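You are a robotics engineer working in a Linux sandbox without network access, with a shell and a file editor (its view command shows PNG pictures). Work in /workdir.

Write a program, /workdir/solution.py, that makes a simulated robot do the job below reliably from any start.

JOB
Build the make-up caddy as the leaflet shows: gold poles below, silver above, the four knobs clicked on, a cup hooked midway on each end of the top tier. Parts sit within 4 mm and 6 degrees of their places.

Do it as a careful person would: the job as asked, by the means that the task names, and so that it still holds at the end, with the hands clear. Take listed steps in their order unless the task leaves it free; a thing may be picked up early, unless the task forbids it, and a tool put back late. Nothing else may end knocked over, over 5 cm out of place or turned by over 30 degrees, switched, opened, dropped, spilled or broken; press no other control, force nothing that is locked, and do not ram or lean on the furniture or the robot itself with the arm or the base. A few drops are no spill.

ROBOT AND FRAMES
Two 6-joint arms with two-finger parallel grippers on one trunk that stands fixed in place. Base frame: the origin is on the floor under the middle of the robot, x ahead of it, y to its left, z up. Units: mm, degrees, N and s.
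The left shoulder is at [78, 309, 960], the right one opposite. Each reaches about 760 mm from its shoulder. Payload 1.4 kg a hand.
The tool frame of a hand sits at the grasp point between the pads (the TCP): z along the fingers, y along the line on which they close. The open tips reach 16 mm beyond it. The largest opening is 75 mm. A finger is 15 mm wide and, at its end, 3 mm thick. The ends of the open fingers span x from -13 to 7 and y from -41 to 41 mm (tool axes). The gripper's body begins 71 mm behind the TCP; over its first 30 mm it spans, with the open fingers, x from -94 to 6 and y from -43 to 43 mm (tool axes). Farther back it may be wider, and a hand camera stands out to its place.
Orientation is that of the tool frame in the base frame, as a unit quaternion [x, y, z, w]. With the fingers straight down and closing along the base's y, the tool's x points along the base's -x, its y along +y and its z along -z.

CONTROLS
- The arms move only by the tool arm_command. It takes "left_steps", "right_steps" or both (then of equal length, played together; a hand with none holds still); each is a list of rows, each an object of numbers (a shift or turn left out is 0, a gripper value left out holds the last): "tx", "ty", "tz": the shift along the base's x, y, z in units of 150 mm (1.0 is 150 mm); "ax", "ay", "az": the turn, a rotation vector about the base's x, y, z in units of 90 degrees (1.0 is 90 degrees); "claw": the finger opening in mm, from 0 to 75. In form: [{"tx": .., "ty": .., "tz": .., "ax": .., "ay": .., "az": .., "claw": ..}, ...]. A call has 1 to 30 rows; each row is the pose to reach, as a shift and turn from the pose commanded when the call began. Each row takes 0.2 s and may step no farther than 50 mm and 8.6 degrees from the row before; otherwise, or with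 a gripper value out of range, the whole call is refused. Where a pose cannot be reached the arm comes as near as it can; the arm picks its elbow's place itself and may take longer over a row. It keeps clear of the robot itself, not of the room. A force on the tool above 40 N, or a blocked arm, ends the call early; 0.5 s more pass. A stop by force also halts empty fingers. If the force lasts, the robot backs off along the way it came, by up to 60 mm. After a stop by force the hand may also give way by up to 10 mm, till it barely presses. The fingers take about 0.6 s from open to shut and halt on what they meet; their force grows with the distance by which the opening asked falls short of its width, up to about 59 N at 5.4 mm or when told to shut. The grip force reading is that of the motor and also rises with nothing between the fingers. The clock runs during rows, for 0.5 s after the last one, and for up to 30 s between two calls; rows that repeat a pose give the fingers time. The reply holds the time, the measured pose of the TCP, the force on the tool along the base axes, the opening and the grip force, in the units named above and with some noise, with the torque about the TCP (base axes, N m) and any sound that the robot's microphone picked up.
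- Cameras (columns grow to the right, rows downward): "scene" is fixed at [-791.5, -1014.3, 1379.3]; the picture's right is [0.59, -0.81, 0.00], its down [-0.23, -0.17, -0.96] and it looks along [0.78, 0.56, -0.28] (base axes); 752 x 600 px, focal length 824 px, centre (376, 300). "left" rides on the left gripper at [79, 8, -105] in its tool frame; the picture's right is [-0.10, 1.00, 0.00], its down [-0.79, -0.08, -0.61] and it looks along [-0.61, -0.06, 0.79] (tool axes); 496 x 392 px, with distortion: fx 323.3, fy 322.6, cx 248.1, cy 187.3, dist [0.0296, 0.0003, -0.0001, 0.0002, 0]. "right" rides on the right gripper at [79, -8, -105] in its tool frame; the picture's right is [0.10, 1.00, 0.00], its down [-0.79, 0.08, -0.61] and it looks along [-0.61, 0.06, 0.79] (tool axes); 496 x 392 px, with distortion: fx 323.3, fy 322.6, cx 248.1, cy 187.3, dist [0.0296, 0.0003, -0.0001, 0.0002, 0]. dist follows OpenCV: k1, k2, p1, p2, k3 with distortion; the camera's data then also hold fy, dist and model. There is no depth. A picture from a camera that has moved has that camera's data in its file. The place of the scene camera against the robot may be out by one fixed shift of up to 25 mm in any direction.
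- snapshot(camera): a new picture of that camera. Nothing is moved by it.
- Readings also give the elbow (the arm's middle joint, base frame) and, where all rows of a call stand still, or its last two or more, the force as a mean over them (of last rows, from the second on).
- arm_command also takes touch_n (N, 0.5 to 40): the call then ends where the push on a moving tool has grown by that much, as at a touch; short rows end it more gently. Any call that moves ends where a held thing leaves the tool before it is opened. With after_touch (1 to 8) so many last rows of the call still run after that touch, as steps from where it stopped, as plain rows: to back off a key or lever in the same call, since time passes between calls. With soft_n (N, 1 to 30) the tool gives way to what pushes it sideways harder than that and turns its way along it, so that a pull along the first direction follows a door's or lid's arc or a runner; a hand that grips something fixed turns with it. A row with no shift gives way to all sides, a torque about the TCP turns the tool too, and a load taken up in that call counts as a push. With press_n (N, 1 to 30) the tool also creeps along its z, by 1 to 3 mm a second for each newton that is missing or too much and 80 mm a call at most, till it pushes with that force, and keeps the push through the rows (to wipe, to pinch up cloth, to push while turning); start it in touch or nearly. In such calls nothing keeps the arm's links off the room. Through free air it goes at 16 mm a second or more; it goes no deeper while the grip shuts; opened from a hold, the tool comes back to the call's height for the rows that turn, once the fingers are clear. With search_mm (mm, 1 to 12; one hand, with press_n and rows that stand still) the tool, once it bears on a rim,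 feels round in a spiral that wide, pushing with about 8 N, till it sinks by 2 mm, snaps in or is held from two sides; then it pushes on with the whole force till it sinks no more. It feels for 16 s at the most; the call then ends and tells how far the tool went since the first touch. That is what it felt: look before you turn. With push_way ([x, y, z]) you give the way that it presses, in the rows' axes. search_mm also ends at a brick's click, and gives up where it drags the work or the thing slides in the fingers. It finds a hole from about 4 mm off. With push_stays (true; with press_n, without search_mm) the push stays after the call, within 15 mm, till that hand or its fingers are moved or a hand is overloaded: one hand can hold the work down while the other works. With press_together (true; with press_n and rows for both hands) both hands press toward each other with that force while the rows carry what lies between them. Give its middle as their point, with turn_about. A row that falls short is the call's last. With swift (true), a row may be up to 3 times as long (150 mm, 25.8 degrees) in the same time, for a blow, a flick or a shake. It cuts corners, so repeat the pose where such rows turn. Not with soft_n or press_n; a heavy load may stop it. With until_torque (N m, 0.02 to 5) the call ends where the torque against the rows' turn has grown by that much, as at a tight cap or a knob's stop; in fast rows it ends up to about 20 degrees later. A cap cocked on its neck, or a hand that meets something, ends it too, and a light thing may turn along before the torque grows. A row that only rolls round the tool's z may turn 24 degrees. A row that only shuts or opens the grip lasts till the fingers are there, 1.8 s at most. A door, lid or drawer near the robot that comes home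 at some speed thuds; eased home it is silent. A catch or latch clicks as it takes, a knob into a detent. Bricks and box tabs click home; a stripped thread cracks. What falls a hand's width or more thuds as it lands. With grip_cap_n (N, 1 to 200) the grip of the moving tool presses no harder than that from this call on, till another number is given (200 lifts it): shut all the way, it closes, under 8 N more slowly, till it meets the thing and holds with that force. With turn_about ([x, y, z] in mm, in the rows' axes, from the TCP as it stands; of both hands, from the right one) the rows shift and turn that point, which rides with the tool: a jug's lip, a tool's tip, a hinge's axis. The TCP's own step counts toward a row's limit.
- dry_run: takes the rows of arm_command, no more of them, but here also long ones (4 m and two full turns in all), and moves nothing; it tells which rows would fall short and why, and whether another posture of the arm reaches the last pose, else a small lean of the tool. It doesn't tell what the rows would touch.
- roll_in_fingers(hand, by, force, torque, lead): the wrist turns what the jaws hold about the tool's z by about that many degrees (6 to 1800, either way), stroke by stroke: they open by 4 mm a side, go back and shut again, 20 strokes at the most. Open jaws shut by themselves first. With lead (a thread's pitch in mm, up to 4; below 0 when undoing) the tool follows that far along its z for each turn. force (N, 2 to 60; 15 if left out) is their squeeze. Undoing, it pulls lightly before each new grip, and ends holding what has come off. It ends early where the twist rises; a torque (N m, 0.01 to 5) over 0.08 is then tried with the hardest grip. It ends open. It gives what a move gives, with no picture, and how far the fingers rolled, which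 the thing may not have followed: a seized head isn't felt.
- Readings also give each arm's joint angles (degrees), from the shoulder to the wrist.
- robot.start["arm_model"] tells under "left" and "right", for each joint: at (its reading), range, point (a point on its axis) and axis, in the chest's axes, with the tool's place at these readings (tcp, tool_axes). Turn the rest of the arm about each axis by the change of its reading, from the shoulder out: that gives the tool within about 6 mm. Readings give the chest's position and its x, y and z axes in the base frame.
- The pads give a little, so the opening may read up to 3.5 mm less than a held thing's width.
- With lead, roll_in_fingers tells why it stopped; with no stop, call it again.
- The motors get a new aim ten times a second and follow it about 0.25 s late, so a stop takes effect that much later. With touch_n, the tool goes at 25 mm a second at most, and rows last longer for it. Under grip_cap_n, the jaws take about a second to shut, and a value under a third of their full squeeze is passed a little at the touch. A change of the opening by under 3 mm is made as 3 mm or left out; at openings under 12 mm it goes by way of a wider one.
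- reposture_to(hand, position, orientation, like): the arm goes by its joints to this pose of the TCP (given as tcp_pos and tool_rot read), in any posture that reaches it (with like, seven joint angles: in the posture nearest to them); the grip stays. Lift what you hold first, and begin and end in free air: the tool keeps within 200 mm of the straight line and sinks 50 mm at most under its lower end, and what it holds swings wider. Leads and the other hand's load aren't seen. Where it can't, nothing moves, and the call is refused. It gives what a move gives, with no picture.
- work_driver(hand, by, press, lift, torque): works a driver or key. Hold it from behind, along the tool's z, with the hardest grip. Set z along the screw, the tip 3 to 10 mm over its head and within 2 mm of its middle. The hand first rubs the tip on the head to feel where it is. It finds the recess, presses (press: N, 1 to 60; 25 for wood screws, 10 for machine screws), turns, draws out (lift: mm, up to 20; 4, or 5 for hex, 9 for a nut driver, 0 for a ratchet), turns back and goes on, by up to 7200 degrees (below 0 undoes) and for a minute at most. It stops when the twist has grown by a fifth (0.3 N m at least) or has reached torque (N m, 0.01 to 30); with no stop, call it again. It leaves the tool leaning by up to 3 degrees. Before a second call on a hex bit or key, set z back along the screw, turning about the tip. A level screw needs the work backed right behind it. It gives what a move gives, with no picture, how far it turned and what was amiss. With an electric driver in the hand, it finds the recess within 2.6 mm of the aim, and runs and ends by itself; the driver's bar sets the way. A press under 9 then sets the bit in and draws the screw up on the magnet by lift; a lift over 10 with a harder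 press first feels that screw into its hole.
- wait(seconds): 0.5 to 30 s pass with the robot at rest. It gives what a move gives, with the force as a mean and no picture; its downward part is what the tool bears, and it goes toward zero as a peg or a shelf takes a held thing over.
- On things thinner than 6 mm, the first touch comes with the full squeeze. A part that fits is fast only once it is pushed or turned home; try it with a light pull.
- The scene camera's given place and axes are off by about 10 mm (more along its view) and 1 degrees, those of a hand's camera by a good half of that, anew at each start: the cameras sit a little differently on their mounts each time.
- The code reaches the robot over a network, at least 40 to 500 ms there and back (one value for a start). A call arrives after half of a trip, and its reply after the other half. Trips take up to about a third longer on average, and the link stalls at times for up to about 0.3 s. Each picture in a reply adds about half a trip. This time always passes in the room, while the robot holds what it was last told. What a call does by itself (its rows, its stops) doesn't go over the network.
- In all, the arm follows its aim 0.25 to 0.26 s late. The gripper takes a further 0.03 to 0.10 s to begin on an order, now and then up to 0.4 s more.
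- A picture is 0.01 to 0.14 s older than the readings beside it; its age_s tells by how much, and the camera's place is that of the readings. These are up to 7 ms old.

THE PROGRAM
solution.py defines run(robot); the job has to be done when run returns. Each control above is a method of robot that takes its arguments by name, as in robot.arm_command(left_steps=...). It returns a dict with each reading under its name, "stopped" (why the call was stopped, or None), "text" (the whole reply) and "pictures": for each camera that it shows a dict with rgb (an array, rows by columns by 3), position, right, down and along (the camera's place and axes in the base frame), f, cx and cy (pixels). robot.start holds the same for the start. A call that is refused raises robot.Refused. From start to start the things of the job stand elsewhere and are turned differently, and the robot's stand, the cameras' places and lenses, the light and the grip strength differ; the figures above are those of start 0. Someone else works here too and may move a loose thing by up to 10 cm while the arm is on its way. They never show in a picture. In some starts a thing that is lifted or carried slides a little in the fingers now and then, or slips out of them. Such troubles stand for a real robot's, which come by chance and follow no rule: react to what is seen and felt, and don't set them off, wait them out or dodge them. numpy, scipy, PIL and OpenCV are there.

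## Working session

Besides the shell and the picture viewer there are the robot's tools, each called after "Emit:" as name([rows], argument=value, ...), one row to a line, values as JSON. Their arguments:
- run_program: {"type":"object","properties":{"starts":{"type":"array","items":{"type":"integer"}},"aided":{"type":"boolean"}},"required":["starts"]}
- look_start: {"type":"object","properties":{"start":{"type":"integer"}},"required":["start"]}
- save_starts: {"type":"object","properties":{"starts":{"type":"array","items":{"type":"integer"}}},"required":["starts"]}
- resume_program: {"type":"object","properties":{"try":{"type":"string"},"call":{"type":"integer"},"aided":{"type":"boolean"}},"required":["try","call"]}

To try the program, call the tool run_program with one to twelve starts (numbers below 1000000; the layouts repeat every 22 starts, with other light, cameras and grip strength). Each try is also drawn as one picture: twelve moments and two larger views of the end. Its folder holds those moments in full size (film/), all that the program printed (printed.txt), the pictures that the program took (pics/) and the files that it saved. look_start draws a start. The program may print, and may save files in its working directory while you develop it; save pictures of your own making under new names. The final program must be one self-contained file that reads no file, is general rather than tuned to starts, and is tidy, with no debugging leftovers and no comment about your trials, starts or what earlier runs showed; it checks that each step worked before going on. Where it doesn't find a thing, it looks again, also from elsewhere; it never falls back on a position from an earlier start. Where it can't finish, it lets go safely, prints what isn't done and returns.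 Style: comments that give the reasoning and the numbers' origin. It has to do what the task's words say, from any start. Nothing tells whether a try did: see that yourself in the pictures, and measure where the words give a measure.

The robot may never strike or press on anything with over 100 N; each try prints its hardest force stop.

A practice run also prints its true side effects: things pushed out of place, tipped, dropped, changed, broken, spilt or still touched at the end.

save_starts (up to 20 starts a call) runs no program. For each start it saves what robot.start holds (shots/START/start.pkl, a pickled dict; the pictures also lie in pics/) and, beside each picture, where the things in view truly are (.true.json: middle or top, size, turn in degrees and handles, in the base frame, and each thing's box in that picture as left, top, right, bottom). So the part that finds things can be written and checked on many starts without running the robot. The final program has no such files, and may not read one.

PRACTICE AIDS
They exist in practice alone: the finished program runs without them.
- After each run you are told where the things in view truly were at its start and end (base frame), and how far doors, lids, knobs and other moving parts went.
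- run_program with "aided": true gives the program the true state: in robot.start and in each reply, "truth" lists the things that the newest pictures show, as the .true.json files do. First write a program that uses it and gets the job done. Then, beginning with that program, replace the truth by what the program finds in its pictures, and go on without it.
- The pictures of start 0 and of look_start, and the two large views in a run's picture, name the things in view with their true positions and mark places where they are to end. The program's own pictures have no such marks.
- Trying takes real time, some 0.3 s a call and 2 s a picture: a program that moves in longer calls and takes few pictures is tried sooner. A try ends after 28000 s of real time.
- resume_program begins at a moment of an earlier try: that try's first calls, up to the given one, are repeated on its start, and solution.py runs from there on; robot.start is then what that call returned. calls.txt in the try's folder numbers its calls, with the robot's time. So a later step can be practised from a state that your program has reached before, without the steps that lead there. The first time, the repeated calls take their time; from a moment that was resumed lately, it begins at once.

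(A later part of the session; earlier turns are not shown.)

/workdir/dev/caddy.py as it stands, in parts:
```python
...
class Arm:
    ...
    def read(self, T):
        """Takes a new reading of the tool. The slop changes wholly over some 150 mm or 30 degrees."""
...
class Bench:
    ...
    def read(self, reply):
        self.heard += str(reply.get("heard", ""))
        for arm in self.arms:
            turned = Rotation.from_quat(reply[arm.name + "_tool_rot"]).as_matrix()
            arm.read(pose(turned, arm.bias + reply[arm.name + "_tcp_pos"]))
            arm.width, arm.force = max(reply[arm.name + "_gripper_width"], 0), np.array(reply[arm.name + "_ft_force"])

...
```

```bash
cd /workdir; sed -n 290,500p dev/src/90_job.py; cat dev/runner.py dev/fake.py dev/build.py dev/ed.py dev/summ.py
```

```text
        later = space if thing is self.base else space.plus(self.caddy_cloud())
        spots = self.resting_spots(thing, later)
        if not len(spots):
            return Move(np.inf, thing, None, None, None, None)
        return detour(self.arms, ways_to_hold(self.arms, thing, space, self.whim, True), thing, goal, spots, space,
                      later if thing.kind in (KNOB, CUP) else space)

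    def put_aside(self, move):
        note(" detour", move.cost, move.arm and move.arm.name, move.arm and move.goal[:3, 3])
        if move.cost == np.inf:
            raise Trouble(f"no grasp brings the {move.thing.kind.name} to its place")
        self.pick(move)
        self.set_down(move)

    def fetch(self, things, goal, afresh):
        """Picks up the handiest of the things in a grasp that reaches the goal, if need be after stopovers.
        One that is in a hand already goes first; `afresh` has it put down and taken anew."""
        for thing in things:
            if thing.parent in self.arms:
                things = [thing]
                if afresh:
                    self.put_aside(self.stopover(thing, goal))
        for _ in range(4):
            moves = []
            for thing in things:
                space = self.space(without=thing)
                moves.append(direct_move(ways_to_hold(self.arms, thing, space, self.whim), thing, goal, space))
            move = min(moves, key=lambda m: (m.cost, norm(m.thing.middle - goal[:3, 3])))
            note(" direct", [m.cost for m in moves], move.arm.name)
            stop = self.stopover(move.thing, goal) if move.cost > 6 else move      # 6: within mm of a limit
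            if move.cost < stop.cost + 1:
                self.pick(move)
                return move
            self.put_aside(stop)
            things = [move.thing]
        raise Trouble(f"no grasp brings the {things[0].kind.name} to its place")

    def choose_site(self):
        """Where the caddy is to stand: across the robot's front, near enough for both arms, its feet
        on the mat, clear of poles, pegs and tiers, and with few small parts to clear away."""
        x, y = grid(np.arange(-100, 100, 5), np.arange(-60, 61, 5))
        sites = self.mat.T @ shift(x, y) @ turn(Z, -90)
        costs = abs(sites[:, X, 3] - 430) / 40 + abs(sites[:, Y, 3]) / 40
        feet = np.array([[x, y, 4] for x, y in CORNERS])
        for thing in self.known[1:]:
            points = apply(inverse(sites), apply(thing.T, thing.kind.skin[::len(thing.kind.skin) // 40 + 1]))
            if thing.kind is PEG:
                costs += 20 * (norm(points[:, :, None] - feet).min((1, 2)) < 14)
            elif thing is not self.base and thing.parent not in self.arms:
                gap = norm(np.maximum(abs(points[..., :2]) - [TRAY_X, TRAY_Y], 0)).min(1)
                costs += 0.4 * (gap < 40) if thing.kind in (KNOB, CUP) else 20 * (gap < 8) + np.exp(-gap / 15)
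        self.site = sites[costs.argmin()]
        note("site", self.site[:3, 3], costs.min())

    def tidy(self):
        """Takes away the small parts that lie on the site, and those that the caddy would put out of reach."""
        caddy = self.caddy_cloud()
        for thing in sorted(self.loose(CUP, KNOB), key=lambda thing: thing.parent not in self.arms):
            ways = ways_to_hold(self.arms, thing, self.space(without=thing).plus(caddy))
            cost = min(costs.min() for _, _, costs, _, _ in ways)
            under = not self.filled and box_distance(thing.middle, self.site, (TRAY_X, TRAY_Y, 50)) < 15 + thing.kind.shape.radius
            note("prepare", thing.kind.name, thing.middle, under, cost)
            if under or cost > 4 or thing.parent in self.arms:
                goals = [self.site @ pose_in_caddy(place) for place in PLACES.values() if place.kind is thing.kind]
                move = self.stopover(thing, min(goals, key=lambda T: norm(T[:3, 3] - thing.middle)))
                if under or move.cost < np.inf:
                    self.put_aside(move)

    def fill(self, place):
        note("==", place.name)
        if not self.loose(place.kind):
            self.search(None)
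        if not self.loose(place.kind):
            raise Trouble(f"no {place.kind.name} is to be found")
        if not any(thing.parent in self.arms for thing in self.loose(place.kind)):
            if place.kind is BASE:
                self.choose_site()
            if place.name in TIDY_BEFORE and self.failures[place.name] < TRIES / 2:
                self.tidy()
        move = self.fetch(self.loose(place.kind), self.goal(place), self.failures[place.name] % 3 == 2)
        if place.kind is not BASE:
            return self.insert(move, place)
        self.set_down(move)
        off = miss(self.base, self.site)
        if norm(off[:3]) > 12 or norm(off[3:5]) > 2:
            raise Trouble("the base does not stand right")
        self.base.put(self.mat, nearest_likeness(BASE, self.base.T, self.site), (1, 1, 0.3), (0.2, 0.2, 0.5))
        self.filled[place.name] = self.base

    # -------------------------------------------------------------------------- checks and rescue

    def refind_caddy(self, views, area):
        """A caddy that has been shifted is found again by its topmost tray."""
        tray = [thing for thing in self.filled.values() if thing.kind in (BASE, TIER)][-1]
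        if self.settle(views, [tray])[tray] < DOUBTFUL - 0.15:
            rest = [thing for thing in self.known if not thing.rides_on(self.base)]
            for T in itertools.islice(self.find(tray.kind, views, area, tray.T[Z, 3], 2, rest), 1):
                x, y, _, _, _, yaw = step_between(tray.T, nearest_likeness(tray.kind, T, tray.T))
                self.base.put(self.mat, stepped(self.base.T, np.array([x, y, 0, 0, 0, yaw])), (3, 3, 0.5), (0.3, 0.3, 2))
                if len(self.filled) == 1:
                    self.filled.clear()

    def review(self, views, things):
        """Makes sure of the things. What is gone becomes missing, and what sits badly becomes loose again."""
        top = max((PLACES[name].step for name in self.filled), default=0)
        for thing in things:
            thing.loosen(*((1, 1.5) if thing.seated else (0.5, 0.5)))
        places = {thing: PLACES[name] for name, thing in self.filled.items()}
        for thing, merit in self.settle(views, things).items():
            place = places.get(thing)
            note("  review", thing.kind.name, merit, place and miss(thing, self.goal(place)))
            if place and place.step == top and (merit < GONE or place.kind is CUP and not self.sits(thing, place)):
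                thing.seated, place = False, None
                del self.filled[places[thing].name]
            if merit < GONE and not place:
                self.lose(thing)

    def search(self, around):
        """Looks round a place where something was amiss, and all over the table if parts are still missing."""
        count, area = len(self.belief.guesses), self.ground(20, around, 170)
        things = [thing for thing in self.parts if thing in self.known and thing.parent not in self.arms
                  and (around is None or norm((thing.middle - around)[:2]) < 130 + thing.kind.shape.radius)]
        spots = np.concatenate([self.ground(35, around, 170)] + [thing.middle + 15 * BALL[:2] for thing in things])
        views = self.tour(spots, 12 if around is None else 6, (260, 420))
        if self.filled and self.base in things:
            self.refind_caddy(views, area)
        self.review(views, things)
        for thing in self.missing():        # it may have dropped back where it came from, or into a place
            poses = [self.goal(place) for place in PLACES.values() if place.kind is thing.kind
                     and place.carrier in self.filled and place.name not in self.filled]
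            for T in poses + [self.picked_at.get(thing, thing.T)]:
                merit, T = best_match(views, thing.kind, [T], self.known, spread(3, 4))
                if merit > 0.5 and thing not in self.known:
                    self.found(thing, T, views)
        self.find_missing(views, area)
        self.belief.forget_from(count)
        self.suspect = None
        if self.missing() and around is not None:
            self.search(None)

    def recover(self):
        """After trouble: the hands come up, and what is in doubt is looked at."""
        for arm in self.arms:
            if arm.way_up is not None:
                if not self.held_by(arm):
                    self.grip(arm, arm.opening)
                self.rise(arm)
        if self.suspect is not None:
            self.search(self.suspect)

    def inspect(self):
        """Looks at the caddy from all round."""
        count, things = len(self.belief.guesses), list(self.filled.values())
        spots = np.concatenate([thing.middle + 10 * BALL[:2] for thing in things if thing.kind not in (BASE, TIER)])
        self.shake(self.base, 1)
        self.review(self.tour(spots, 4, (230, 330)), things)
        self.belief.forget_from(count)

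    def next_place(self):
        """The first open place of the leaflet's current step that has not been given up."""
        places = [place for place in PLACES.values() if place.name not in self.filled]
        return next((place for place in places if place.step == places[0].step and self.failures[place.name] < TRIES), None)

    def attempt(self, name, action):
        self.whim = 0.02 + 0.4 * self.failures[name]
        try:
            self.recover()
            action()
        except (Trouble, self.robot.Refused) as trouble:
            print(f"{name}: {trouble}")
            note("TROUBLE", name, trouble)
            self.failures[name] += 1

    def build(self):
        self.survey()
        for _ in range(3):
            while place := self.next_place():
                self.attempt(place.name, lambda: self.next_place() is place and self.fill(place))
            if len(self.filled) > 1:
                self.attempt("inspection", self.inspect)
            if not self.next_place():
                break

    def finish(self):
        """Puts down what a hand still holds and takes the hands clear."""
        for arm in self.arms:
            for _ in range(2):
                if thing := self.held_by(arm):
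                    self.attempt("letting go", lambda: self.put_aside(self.stopover(thing, thing.T)))
        self.suspect = None
        for arm in self.arms:
            self.attempt("leaving", lambda: self.travel(arm, self.homes[arm]))


def run(robot):
    builder = Builder(robot)
    try:
        builder.build()
    except (Trouble, robot.Refused) as trouble:
        print(trouble)
    builder.finish()
    undone = [name for name in PLACES if name not in builder.filled]
    print("Not done: " + ", ".join(undone) if undone else "The caddy is built.")
"""dev runner: logs, overlays, checkpoints"""
import os; os.environ['OMP_NUM_THREADS']='1'; os.environ['OPENBLAS_NUM_THREADS']='1'
import sys,pickle,time,traceback,shutil,importlib.util
import numpy as np, cv2
cv2.setNumThreads(1)
sys.path.insert(0,'/workdir/dev')
import caddy as c
from dbg import draw,mont,truth_kind
def fmt(w):
    if isinstance(w,(float,np.floating)): return '%.2f'%w
    if isinstance(w,np.ndarray): return '['+' '.join('%.1f'%x for x in w.ravel())+']'
    if isinstance(w,(list,tuple)): return '('+' '.join(fmt(x) for x in w)+')'
    return str(w)
class Proxy:
    def __init__(s,robot,calls=0):
        s.r=robot; s.start=robot.start; s.Refused=robot.Refused; s.calls=calls; s.t=robot.start.get('time_s',0); s.truth=None; s.stops=0; s.cl=open('calls.log','w',buffering=1); s.last=robot.start
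    def __getattr__(s,name):
        def f(**k):
            r=getattr(s.r,name)(**k); s.calls+=1; s.t=r.get('time_s',s.t); s.truth=r.get('truth',s.truth)
            if name!='snapshot':
                s.last=r; h='left' if 'left_steps' in k or k.get('hand')=='left' else 'right'; rows=k.get(h+'_steps',[{}])
                print(s.calls,s.t,name,h,len(rows),fmt(np.array([rows[-1].get(a,0)*(150 if a[0]=='t' else 90) for a in('tx','ty','tz','ax','ay','az')])),rows[-1].get('claw',''),{a:b for a,b in k.items() if 'steps' not in a} or '',r.get(h+'_tcp_pos'),'F',r.get(h+'_ft_force'),'w',r.get(h+'_gripper_width'),r.get(h+'_grasp_force'),r.get('stopped') or '',[l for l in r['text'].split('\n') if 'sound' in l.lower() or 'heard' in l.lower()] or '',file=s.cl)
                s.stops+=bool(r.get('stopped'))
                if r.get('stopped') or any('sound' in a for a in r): print(r['text'][:1500],file=open('stops.log','a'))
            return r
        return f
KINDS={k.name:k for k in vars(c).values() if isinstance(k,c.Kind)}
class P(pickle.Pickler):
    def persistent_id(s,o):
        if isinstance(o,c.Kind): return o.name
        if isinstance(o,Proxy): return 'robot'
class U(pickle.Unpickler):
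    def persistent_load(s,n): return s.robot if n=='robot' else KINDS[n]
def load(path,robot=None):
    u=U(open(path,'rb')); u.robot=robot; return u.load()
def setup(robot,resume=None):
    calls=int(resume.split('_')[-1][:-4]) if resume else 0
    R=Proxy(robot,calls); log=open('log.txt','w',buffering=1); os.makedirs('ov',exist_ok=True); os.makedirs('ck',exist_ok=True)
    c.note=lambda *w: print('%d %.0f'%(R.calls,R.t),*map(fmt,w),file=log)
    shutil.copy('/workdir/dev/caddy.py','caddy_used.py')
    fit=c.fit
    def fit2(belief,views,things,wanted,*a,**k):
        seen=fit(belief,views,things,wanted,*a,**k)
        if belief is b.belief and 0<len(views)<=3:
            cv2.imwrite('ov/%04d.jpg'%R.calls,mont([draw(v,seen,2) for v in views],len(views)),[1,88])
        return seen
    c.fit=fit2
    b=load(resume,R) if resume else c.Builder(R)
    return b,R
def checkpoint(b,R,name):
    P(open('ck/%s_%d.pkl'%(name.replace(' ',''),R.calls),'wb')).dump(b)
def tshort(t): return '%s %s y%d t%d'%(t['name'].split()[-1] if 'pole' not in t['name'] else t['name'].split()[1],fmt(np.array(t['centre'])).replace('.0',''),t.get('yaw',0),t.get('tilt',0))
def whole(robot,resume=None,until=None,max_t=2400,max_cpu=700,max_fail=12,max_stops=2):
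    """the whole job with logs and checkpoints"""
    b,R=setup(robot,resume); rec=open('rec.pkl','wb'); B=c.Builder; attempt,settle,survey=B.attempt,B.settle,B.survey
    def settle2(s,views,things):
        m=settle(s,views,things)
        pickle.dump(dict(call=R.calls,t=R.t,truth=R.truth,known=[(x.kind.name,x.T,x.parent in s.arms) for x in s.known],merits=[(x.kind.name,v) for x,v in m.items()],arms=[(a.T,a.reading,a.offsets) for a in s.arms]),rec); rec.flush()
        return m
    def attempt2(s,name,action):
        n=sum(s.failures.values()); attempt(s,name,action)
        R.snapshot(camera='scene')
        if R.truth: print(R.calls,name,'|',' | '.join(tshort(t) for t in R.truth),file=open('truth.log','a'))
        c.note('done',name,'cpu',time.process_time()); checkpoint(s,R,name)
        if until==name and n==sum(s.failures.values()): raise KeyboardInterrupt
    def survey2(s):
        if not resume: survey(s); checkpoint(s,R,'survey')
    B.attempt,B.settle,B.survey=attempt2,settle2,survey2
    t0=R.t; note=c.note
    def note2(*w):
        note(*w)
        if R.t-t0>max_t or time.process_time()>max_cpu or sum(b.failures.values())>max_fail or R.stops>=max_stops: note('LIMIT'); print('limit'); c.note=note; raise KeyboardInterrupt
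    c.note=note2
    c.print=lambda *w:None
    try:
        b.build(); b.finish()
    except KeyboardInterrupt: pass
    except Exception: c.note(traceback.format_exc()); print(traceback.format_exc()[-300:])
    print('filled',len(b.filled),dict(b.failures),'t %.0f'%R.t)
"""kinematic stand-in for planning tests: no pictures, things stay as believed"""
from runner import *
from caddy import *
import caddy
class Fake:
    Refused=ValueError
    def __init__(s):
        s.T={h:shift(270,440*d,985)@DOWN for h,d in SIDES.items()}; s.w={h:75 for h in SIDES}; s.t=0; s.n=0; s.start=s.reply(); s.gw=0
    def reply(s):
        r=dict(stopped=None,text='',time_s=s.t)
        for h,T in s.T.items(): r.update({h+'_tcp_pos':T[:3,3],h+'_tool_rot':Rotation.from_matrix(T[:3,:3]).as_quat(),h+'_gripper_width':s.w[h],h+'_ft_force':[0,0,0]})
        return r
    def arm_command(s,left_steps=None,right_steps=None,**k):
        for h,rows in (('left',left_steps),('right',right_steps)):
            if rows:
                assert len(rows)<=30
                T0=P0=s.T[h]
                for r in rows:
                    T=stepped(T0,np.array([r[a] for a in('tx','ty','tz','ax','ay','az')])*[150,150,150,90,90,90]); d=step_between(P0,T); P0=T
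                    assert norm(d[:3])<=50 and norm(d[3:])<=8.6,d
                    s.w[h]=r.get('claw',s.w[h]) or s.gw
                s.T[h]=T; s.t+=.9+.2*len(rows); s.n+=1
        return s.reply()
LAY=pickle.load(open('/workdir/tmp/layouts.pkl','rb'))
def truth_pose(t):
    k=truth_kind(t); x,y,z=t['centre']
    floor=754 if z-{BASE:21,TIER:13,CUP:22,KNOB:10}.get(k,0)>749 else 745
    if k is KNOB: return k,shift(x,y,floor)@turn(Z,t['yaw']-90)@resting_poses(k)[0]
    if k is CUP: return k,shift(x,y,floor)@turn(Z,t['yaw']+90)@resting_poses(k)[-1 if t['tilt']>60 else 0]
    return k,shift(x,y,754)@turn(Z,t['yaw'])
def builder(n,mod=None):
    F=Fake(); b=Builder(F); L=LAY[int(n)%100]; b.floor=745; rng=np.random.default_rng(int(n))
    g=np.array([t['centre'][:2] for t in L if 'gold' in t['name']]); s=np.array([t['centre'][:2] for t in L if 'silver' in t['name']])
    m=[t for t in L if 'board' in t['name']]
    if m: yaw=(m[0]['yaw']+180)%180-90; b.mat.guess.T=shift(*m[0]['centre'][:2],754)@turn(Z,yaw)@shift(-5)
    else: d=g.mean(0)-s.mean(0); b.mat.guess.T=shift(*(g.mean(0)+s.mean(0))/2,754)@turn(Z,np.degrees(np.arctan2(-d[0],d[1])))@shift(115)
    for t in L:
        if truth_kind(t) in(BASE,TIER,CUP,KNOB) and (int(n)<100 or truth_kind(t) in (BASE,TIER)):
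            k,T=truth_pose(t); p=next(p for p in b.missing() if p.kind is k); p.put(b.mat,T,0,0); b.known.append(p)
    for p in b.missing():
        for _ in range(3000):
            T=b.mat.T@shift(rng.uniform(-165,165),rng.uniform(-370,370))@turn(Z,rng.uniform(0,360))@resting_poses(p.kind)[0]; pts=apply(T,p.kind.skin[::10])
            if b.space().distance(pts,0.).min()>14 and all(cv2.pointPolygonTest(cv2.convexHull(apply(o.T,o.kind.shape.points)[:,:2].astype(np.float32)),tuple(T[:2,3]),False)<0 for o in b.known[1:]): break
        p.put(b.mat,T,0,0); b.known.append(p)
    for a in b.arms: a.lens=View(dict(rgb=np.zeros((392,496,3),np.float32),f=323.3,fy=322.6,cx=248.1,cy=187.3,dist=[.03]),np.float32(1),[a.mount],[x for l,x in arm_blocks(a.side,75) if l==6])
    b.look=b.view=lambda *a:None; b.settle=lambda v,t:{x:1 for x in t}; b.survey=b.inspect=lambda:None
    def search(a): b.suspect=None
    b.search=search
    def push(arm,place,tool,height): b.servo(arm,tool(0),0); b.heard='snap'; return True
    b.push_home=push
    def pick(m,p=b.pick): F.gw=m.grasp.width; p(m)
    b.pick=pick
    return b,F
if __name__=='__main__':
  v='-v' in sys.argv
  for n in [a for a in sys.argv[1:] if a!='-v']:
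    b,F=builder(n); print('#',n,b.mat.T[:2,3].round(),end=' '); t0=time.process_time(); rec=[]
    def note(*w):
        rec.append(w)
        if v and w[0].strip() in('site','prepare','direct','detour','==','watch'): print(*map(fmt,w),end='\n' if w[0] in('site','  watch') else ' ')
    caddy.note=note
    b.build(); b.finish()
    print('site',b.site[:2,3].round(),'filled',len(b.filled),'fail',dict(b.failures),'detours',sum(w[0]==' detour' for w in rec),'worst direct',fmt(sorted([min(w[1]) for w in rec if w[0]==' direct' and min(w[1])<99])[-3:]),'watch',fmt(sorted(w[1] for w in rec if w[0]=='  watch')[:3]),'time %.0f cpu %.0f'%(F.t,time.process_time()-t0),flush=True)
import glob,sys
s='\n\n'.join(open(f).read().rstrip('\n')+'\n' for f in sorted(glob.glob('/workdir/dev/src/*.py')))
open('/workdir/dev/caddy.py','w').write(s)
if 'final' in sys.argv: open('/workdir/solution.py','w').write(s)
def sub(p,*pairs):
    p='/workdir/dev/src/'+p; s=open(p).read()
    for a,b in zip(pairs[::2],pairs[1::2]):
        assert a in s,(p,a); s=s.replace(a,b)
    open(p,'w').write(s)
def between(p,a,b,new):
    p='/workdir/dev/src/'+p; s=open(p).read(); i=s.index(a); j=s.index(b,i+1) if b else len(s)
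    open(p,'w').write(s[:i]+new+s[j:])
import sys,re,glob
for d in sys.argv[1:]:
    out=[]; cur=None
    for l in open(d+'/log.txt'):
        w=l.split()
        if len(w)<3: continue
        if w[2]=='==': out.append('|'+w[3][0]+(w[3][1] if w[3][0]=='b' else '')+w[-1][0]*(w[-1].isdigit()))
        elif w[2]=='watch': out.append('' if float(w[3])>-.9 else '(w%.0f)'%float(w[3]))
        elif w[2]=='eased': out.append('+' if 'True' in l else '-')
        elif w[2]=='detour': out.append('d')
        elif w[2]=='refit': out.append('r')
        elif w[2]=='TROUBLE': out.append('!'+w[-1][:5])
        elif w[2]=='LIMIT': out.append(' LIMIT')
        last=w
    print(d.split('/')[-1],''.join(out)[:420],last[:2])
```

```bash
cd /workdir; grep -h TROUBLE runs/01*/log.txt | cut -d' ' -f4- | sed -E 's/^[a-z ]+[0-9]? (the|no) /\1 /' | sort | uniq -c | sort -rn | head -30; python3 - <<'E'
import glob,re,collections,numpy as np
D=collections.defaultdict(list)
for f in glob.glob('runs/01*/log.txt'):
    L=open(f).read().split('\n')
    for a,b in zip(L,L[1:]):
        if ' look ' in a:
            w=b.split()
            for k,v in re.findall(r'\(([a-z ]+) ([0-9.]+)\)',a):
                D[(w[2] if len(w)>2 else '',k)].append(float(v))
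for k in sorted(D):
    v=np.array(D[k])
    if len(v)>4: print(k,len(v),np.percentile(v,[0,5,20,50]).round(2))
E
grep -h -A1 " find " runs/01*/log.txt | grep -v '^--' | awk '{print $3,$4,$5,$6}' | head -0; cat dev/t14.py | head -30
```

```text
     32 no grasp brings the knob to its place
     15 the knob has shifted in the fingers
      8 no knob is to be found
      7 the knob does not go home
      7 the grip missed the cup
      7 the gold pole does not go home
      7 no cup is to be found
      6 the base has moved
      5 the knob to its place
      4 the knob slipped out of the right hand
      4 the knob is not where it was
      3 the knob has moved
      3 the cup has moved
      2 the left arm was stopped: stopped in row 9 (left hand): the force on the tool passed its limit at 43 N (the readings are from after the stop); the commanded pose is now the measured one
      2 the gold pole to its place
      2 the gold pole has moved
      2 the fingers
      2 the base is not where it was
      2 no grasp brings the gold pole to its place
      1 the tier is not where it was
      1 the silver pole does not go home
      1 the right arm was stopped: stopped in row 7 (right hand): the force on the tool passed its limit at 48 N (the readings are from after the stop); the commanded pose is now the measured one
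      1 the right arm was stopped: stopped in row 6 (right hand): the force on the tool passed its limit at 46 N (the readings are from after the stop); the commanded pose is now the measured one
      1 the right arm was stopped: stopped in row 6 (right hand): the arm was blocked; the commanded pose is now the measured one
      1 the right arm was stopped: stopped in row 5 (right hand): the force on the tool passed its limit at 47 N (the readings are from after the stop); the commanded pose is now the measured one
      1 the right arm was stopped: stopped in row 5 (right hand): the force on the tool passed its limit at 45 N (the readings are from after the stop); the commanded pose is now the measured one
      1 the right arm was stopped: stopped in row 3 (right hand): the force on the tool passed its limit at 47 N (the readings are from after the stop); the commanded pose is now the measured one
      1 the right arm was stopped: stopped in row 12 (right hand): the force on the tool passed its limit at 40 N (the readings are from after the stop); the commanded pose is now the measured one
      1 the right arm was stopped: stopped in row 11 (right hand): the force on the tool passed its limit at 48 N (the readings are from after the stop); the commanded pose is now the measured one
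      1 the left arm was stopped: stopped in row 4 (left hand): the force on the tool passed its limit at 46 N (the readings are from after the stop); the commanded pose is now the measured one
('TROUBLE', 'knob') 15 [0.1  0.11 0.2  0.6 ]
('TROUBLE', 'tier') 15 [0.11 0.16 0.58 0.83]
('gap', 'base') 212 [0.6  0.69 0.78 0.84]
('gap', 'cup') 46 [0.46 0.54 0.58 0.62]
('gap', 'gold pole') 189 [0.41 0.53 0.59 0.68]
('gap', 'knob') 191 [0.25 0.3  0.56 0.65]
('gap', 'silver pole') 92 [0.62 0.66 0.77 0.91]
('gap', 'tier') 392 [0.24 0.38 0.7  0.8 ]
('held', 'base') 8 [0.75 0.78 0.84 0.86]
('held', 'cup') 14 [0.7  0.75 0.78 0.83]
('held', 'gold pole') 34 [0.48 0.6  0.66 0.74]
('held', 'knob') 62 [0.51 0.63 0.7  0.81]
('held', 'silver pole') 32 [0.7  0.89 0.92 0.94]
('held', 'tier') 16 [0.73 0.77 0.87 0.89]
('hover', 'base') 80 [0.5  0.67 0.78 0.86]
('hover', 'cup') 17 [0.5  0.51 0.66 0.7 ]
('hover', 'gold pole') 72 [0.36 0.54 0.59 0.65]
('hover', 'knob') 71 [0.42 0.5  0.56 0.63]
('hover', 'silver pole') 36 [0.67 0.72 0.87 0.91]
('hover', 'tier') 148 [0.24 0.38 0.71 0.82]
('merit', 'base') 48 [0.5  0.5  0.69 0.8 ]
('merit', 'tier') 100 [0.35 0.58 0.75 0.83]
('pick', 'base') 26 [0.47 0.52 0.65 0.84]
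('pick', 'cup') 53 [0.42 0.61 0.64 0.76]
('pick', 'gold pole') 70 [0.36 0.6  0.65 0.74]
('pick', 'knob') 134 [0.28 0.62 0.68 0.76]
('pick', 'silver pole') 66 [0.66 0.78 0.83 0.88]
('pick', 'tier') 32 [0.67 0.71 0.77 0.86]
('rests', 'base') 8 [0.86 0.87 0.9  0.92]
('rests', 'knob') 32 [0.62 0.64 0.67 0.72]
('seated', 'cup') 11 [0.65 0.68 0.71 0.78]
('seated', 'gold pole') 33 [0.41 0.63 0.71 0.81]
('seated', 'knob') 24 [0.54 0.56 0.66 0.72]
('seated', 'silver pole') 32 [0.75 0.79 0.83 0.88]
('seated', 'tier') 16 [0.77 0.78 0.84 0.88]
from runner import *
from caddy import *
def recs(n,run='011'):
    f=open(f'/workdir/runs/{run}_start{n}/rec.pkl','rb')
    while True:
        try: yield pickle.load(f)
        except Exception: return
if __name__=='__main__':
  for n in (1,2,3,8,11,12,16,18):
    S={0:[],1:[]}; O={0:[],1:[]}
    for r in recs(n):
        if r['call']>700: break
        for k,(T,R,off) in enumerate(r['arms']):
            side=(1,-1)[k]; S[k].append(untwist(inverse(forward(side,backward(side,R)+off))@T)); O[k].append(off)
    for k in (0,1):
        s=np.array(S[k]); o=np.array(O[k]); print(n,k,'rms',fmt(np.sqrt((s**2).mean(0))*[1,1,1,10,10,10]),'max',fmt(abs(s).max(0)*[1,1,1,10,10,10]),'off',fmt(o[0]),fmt(o[-1]))
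```

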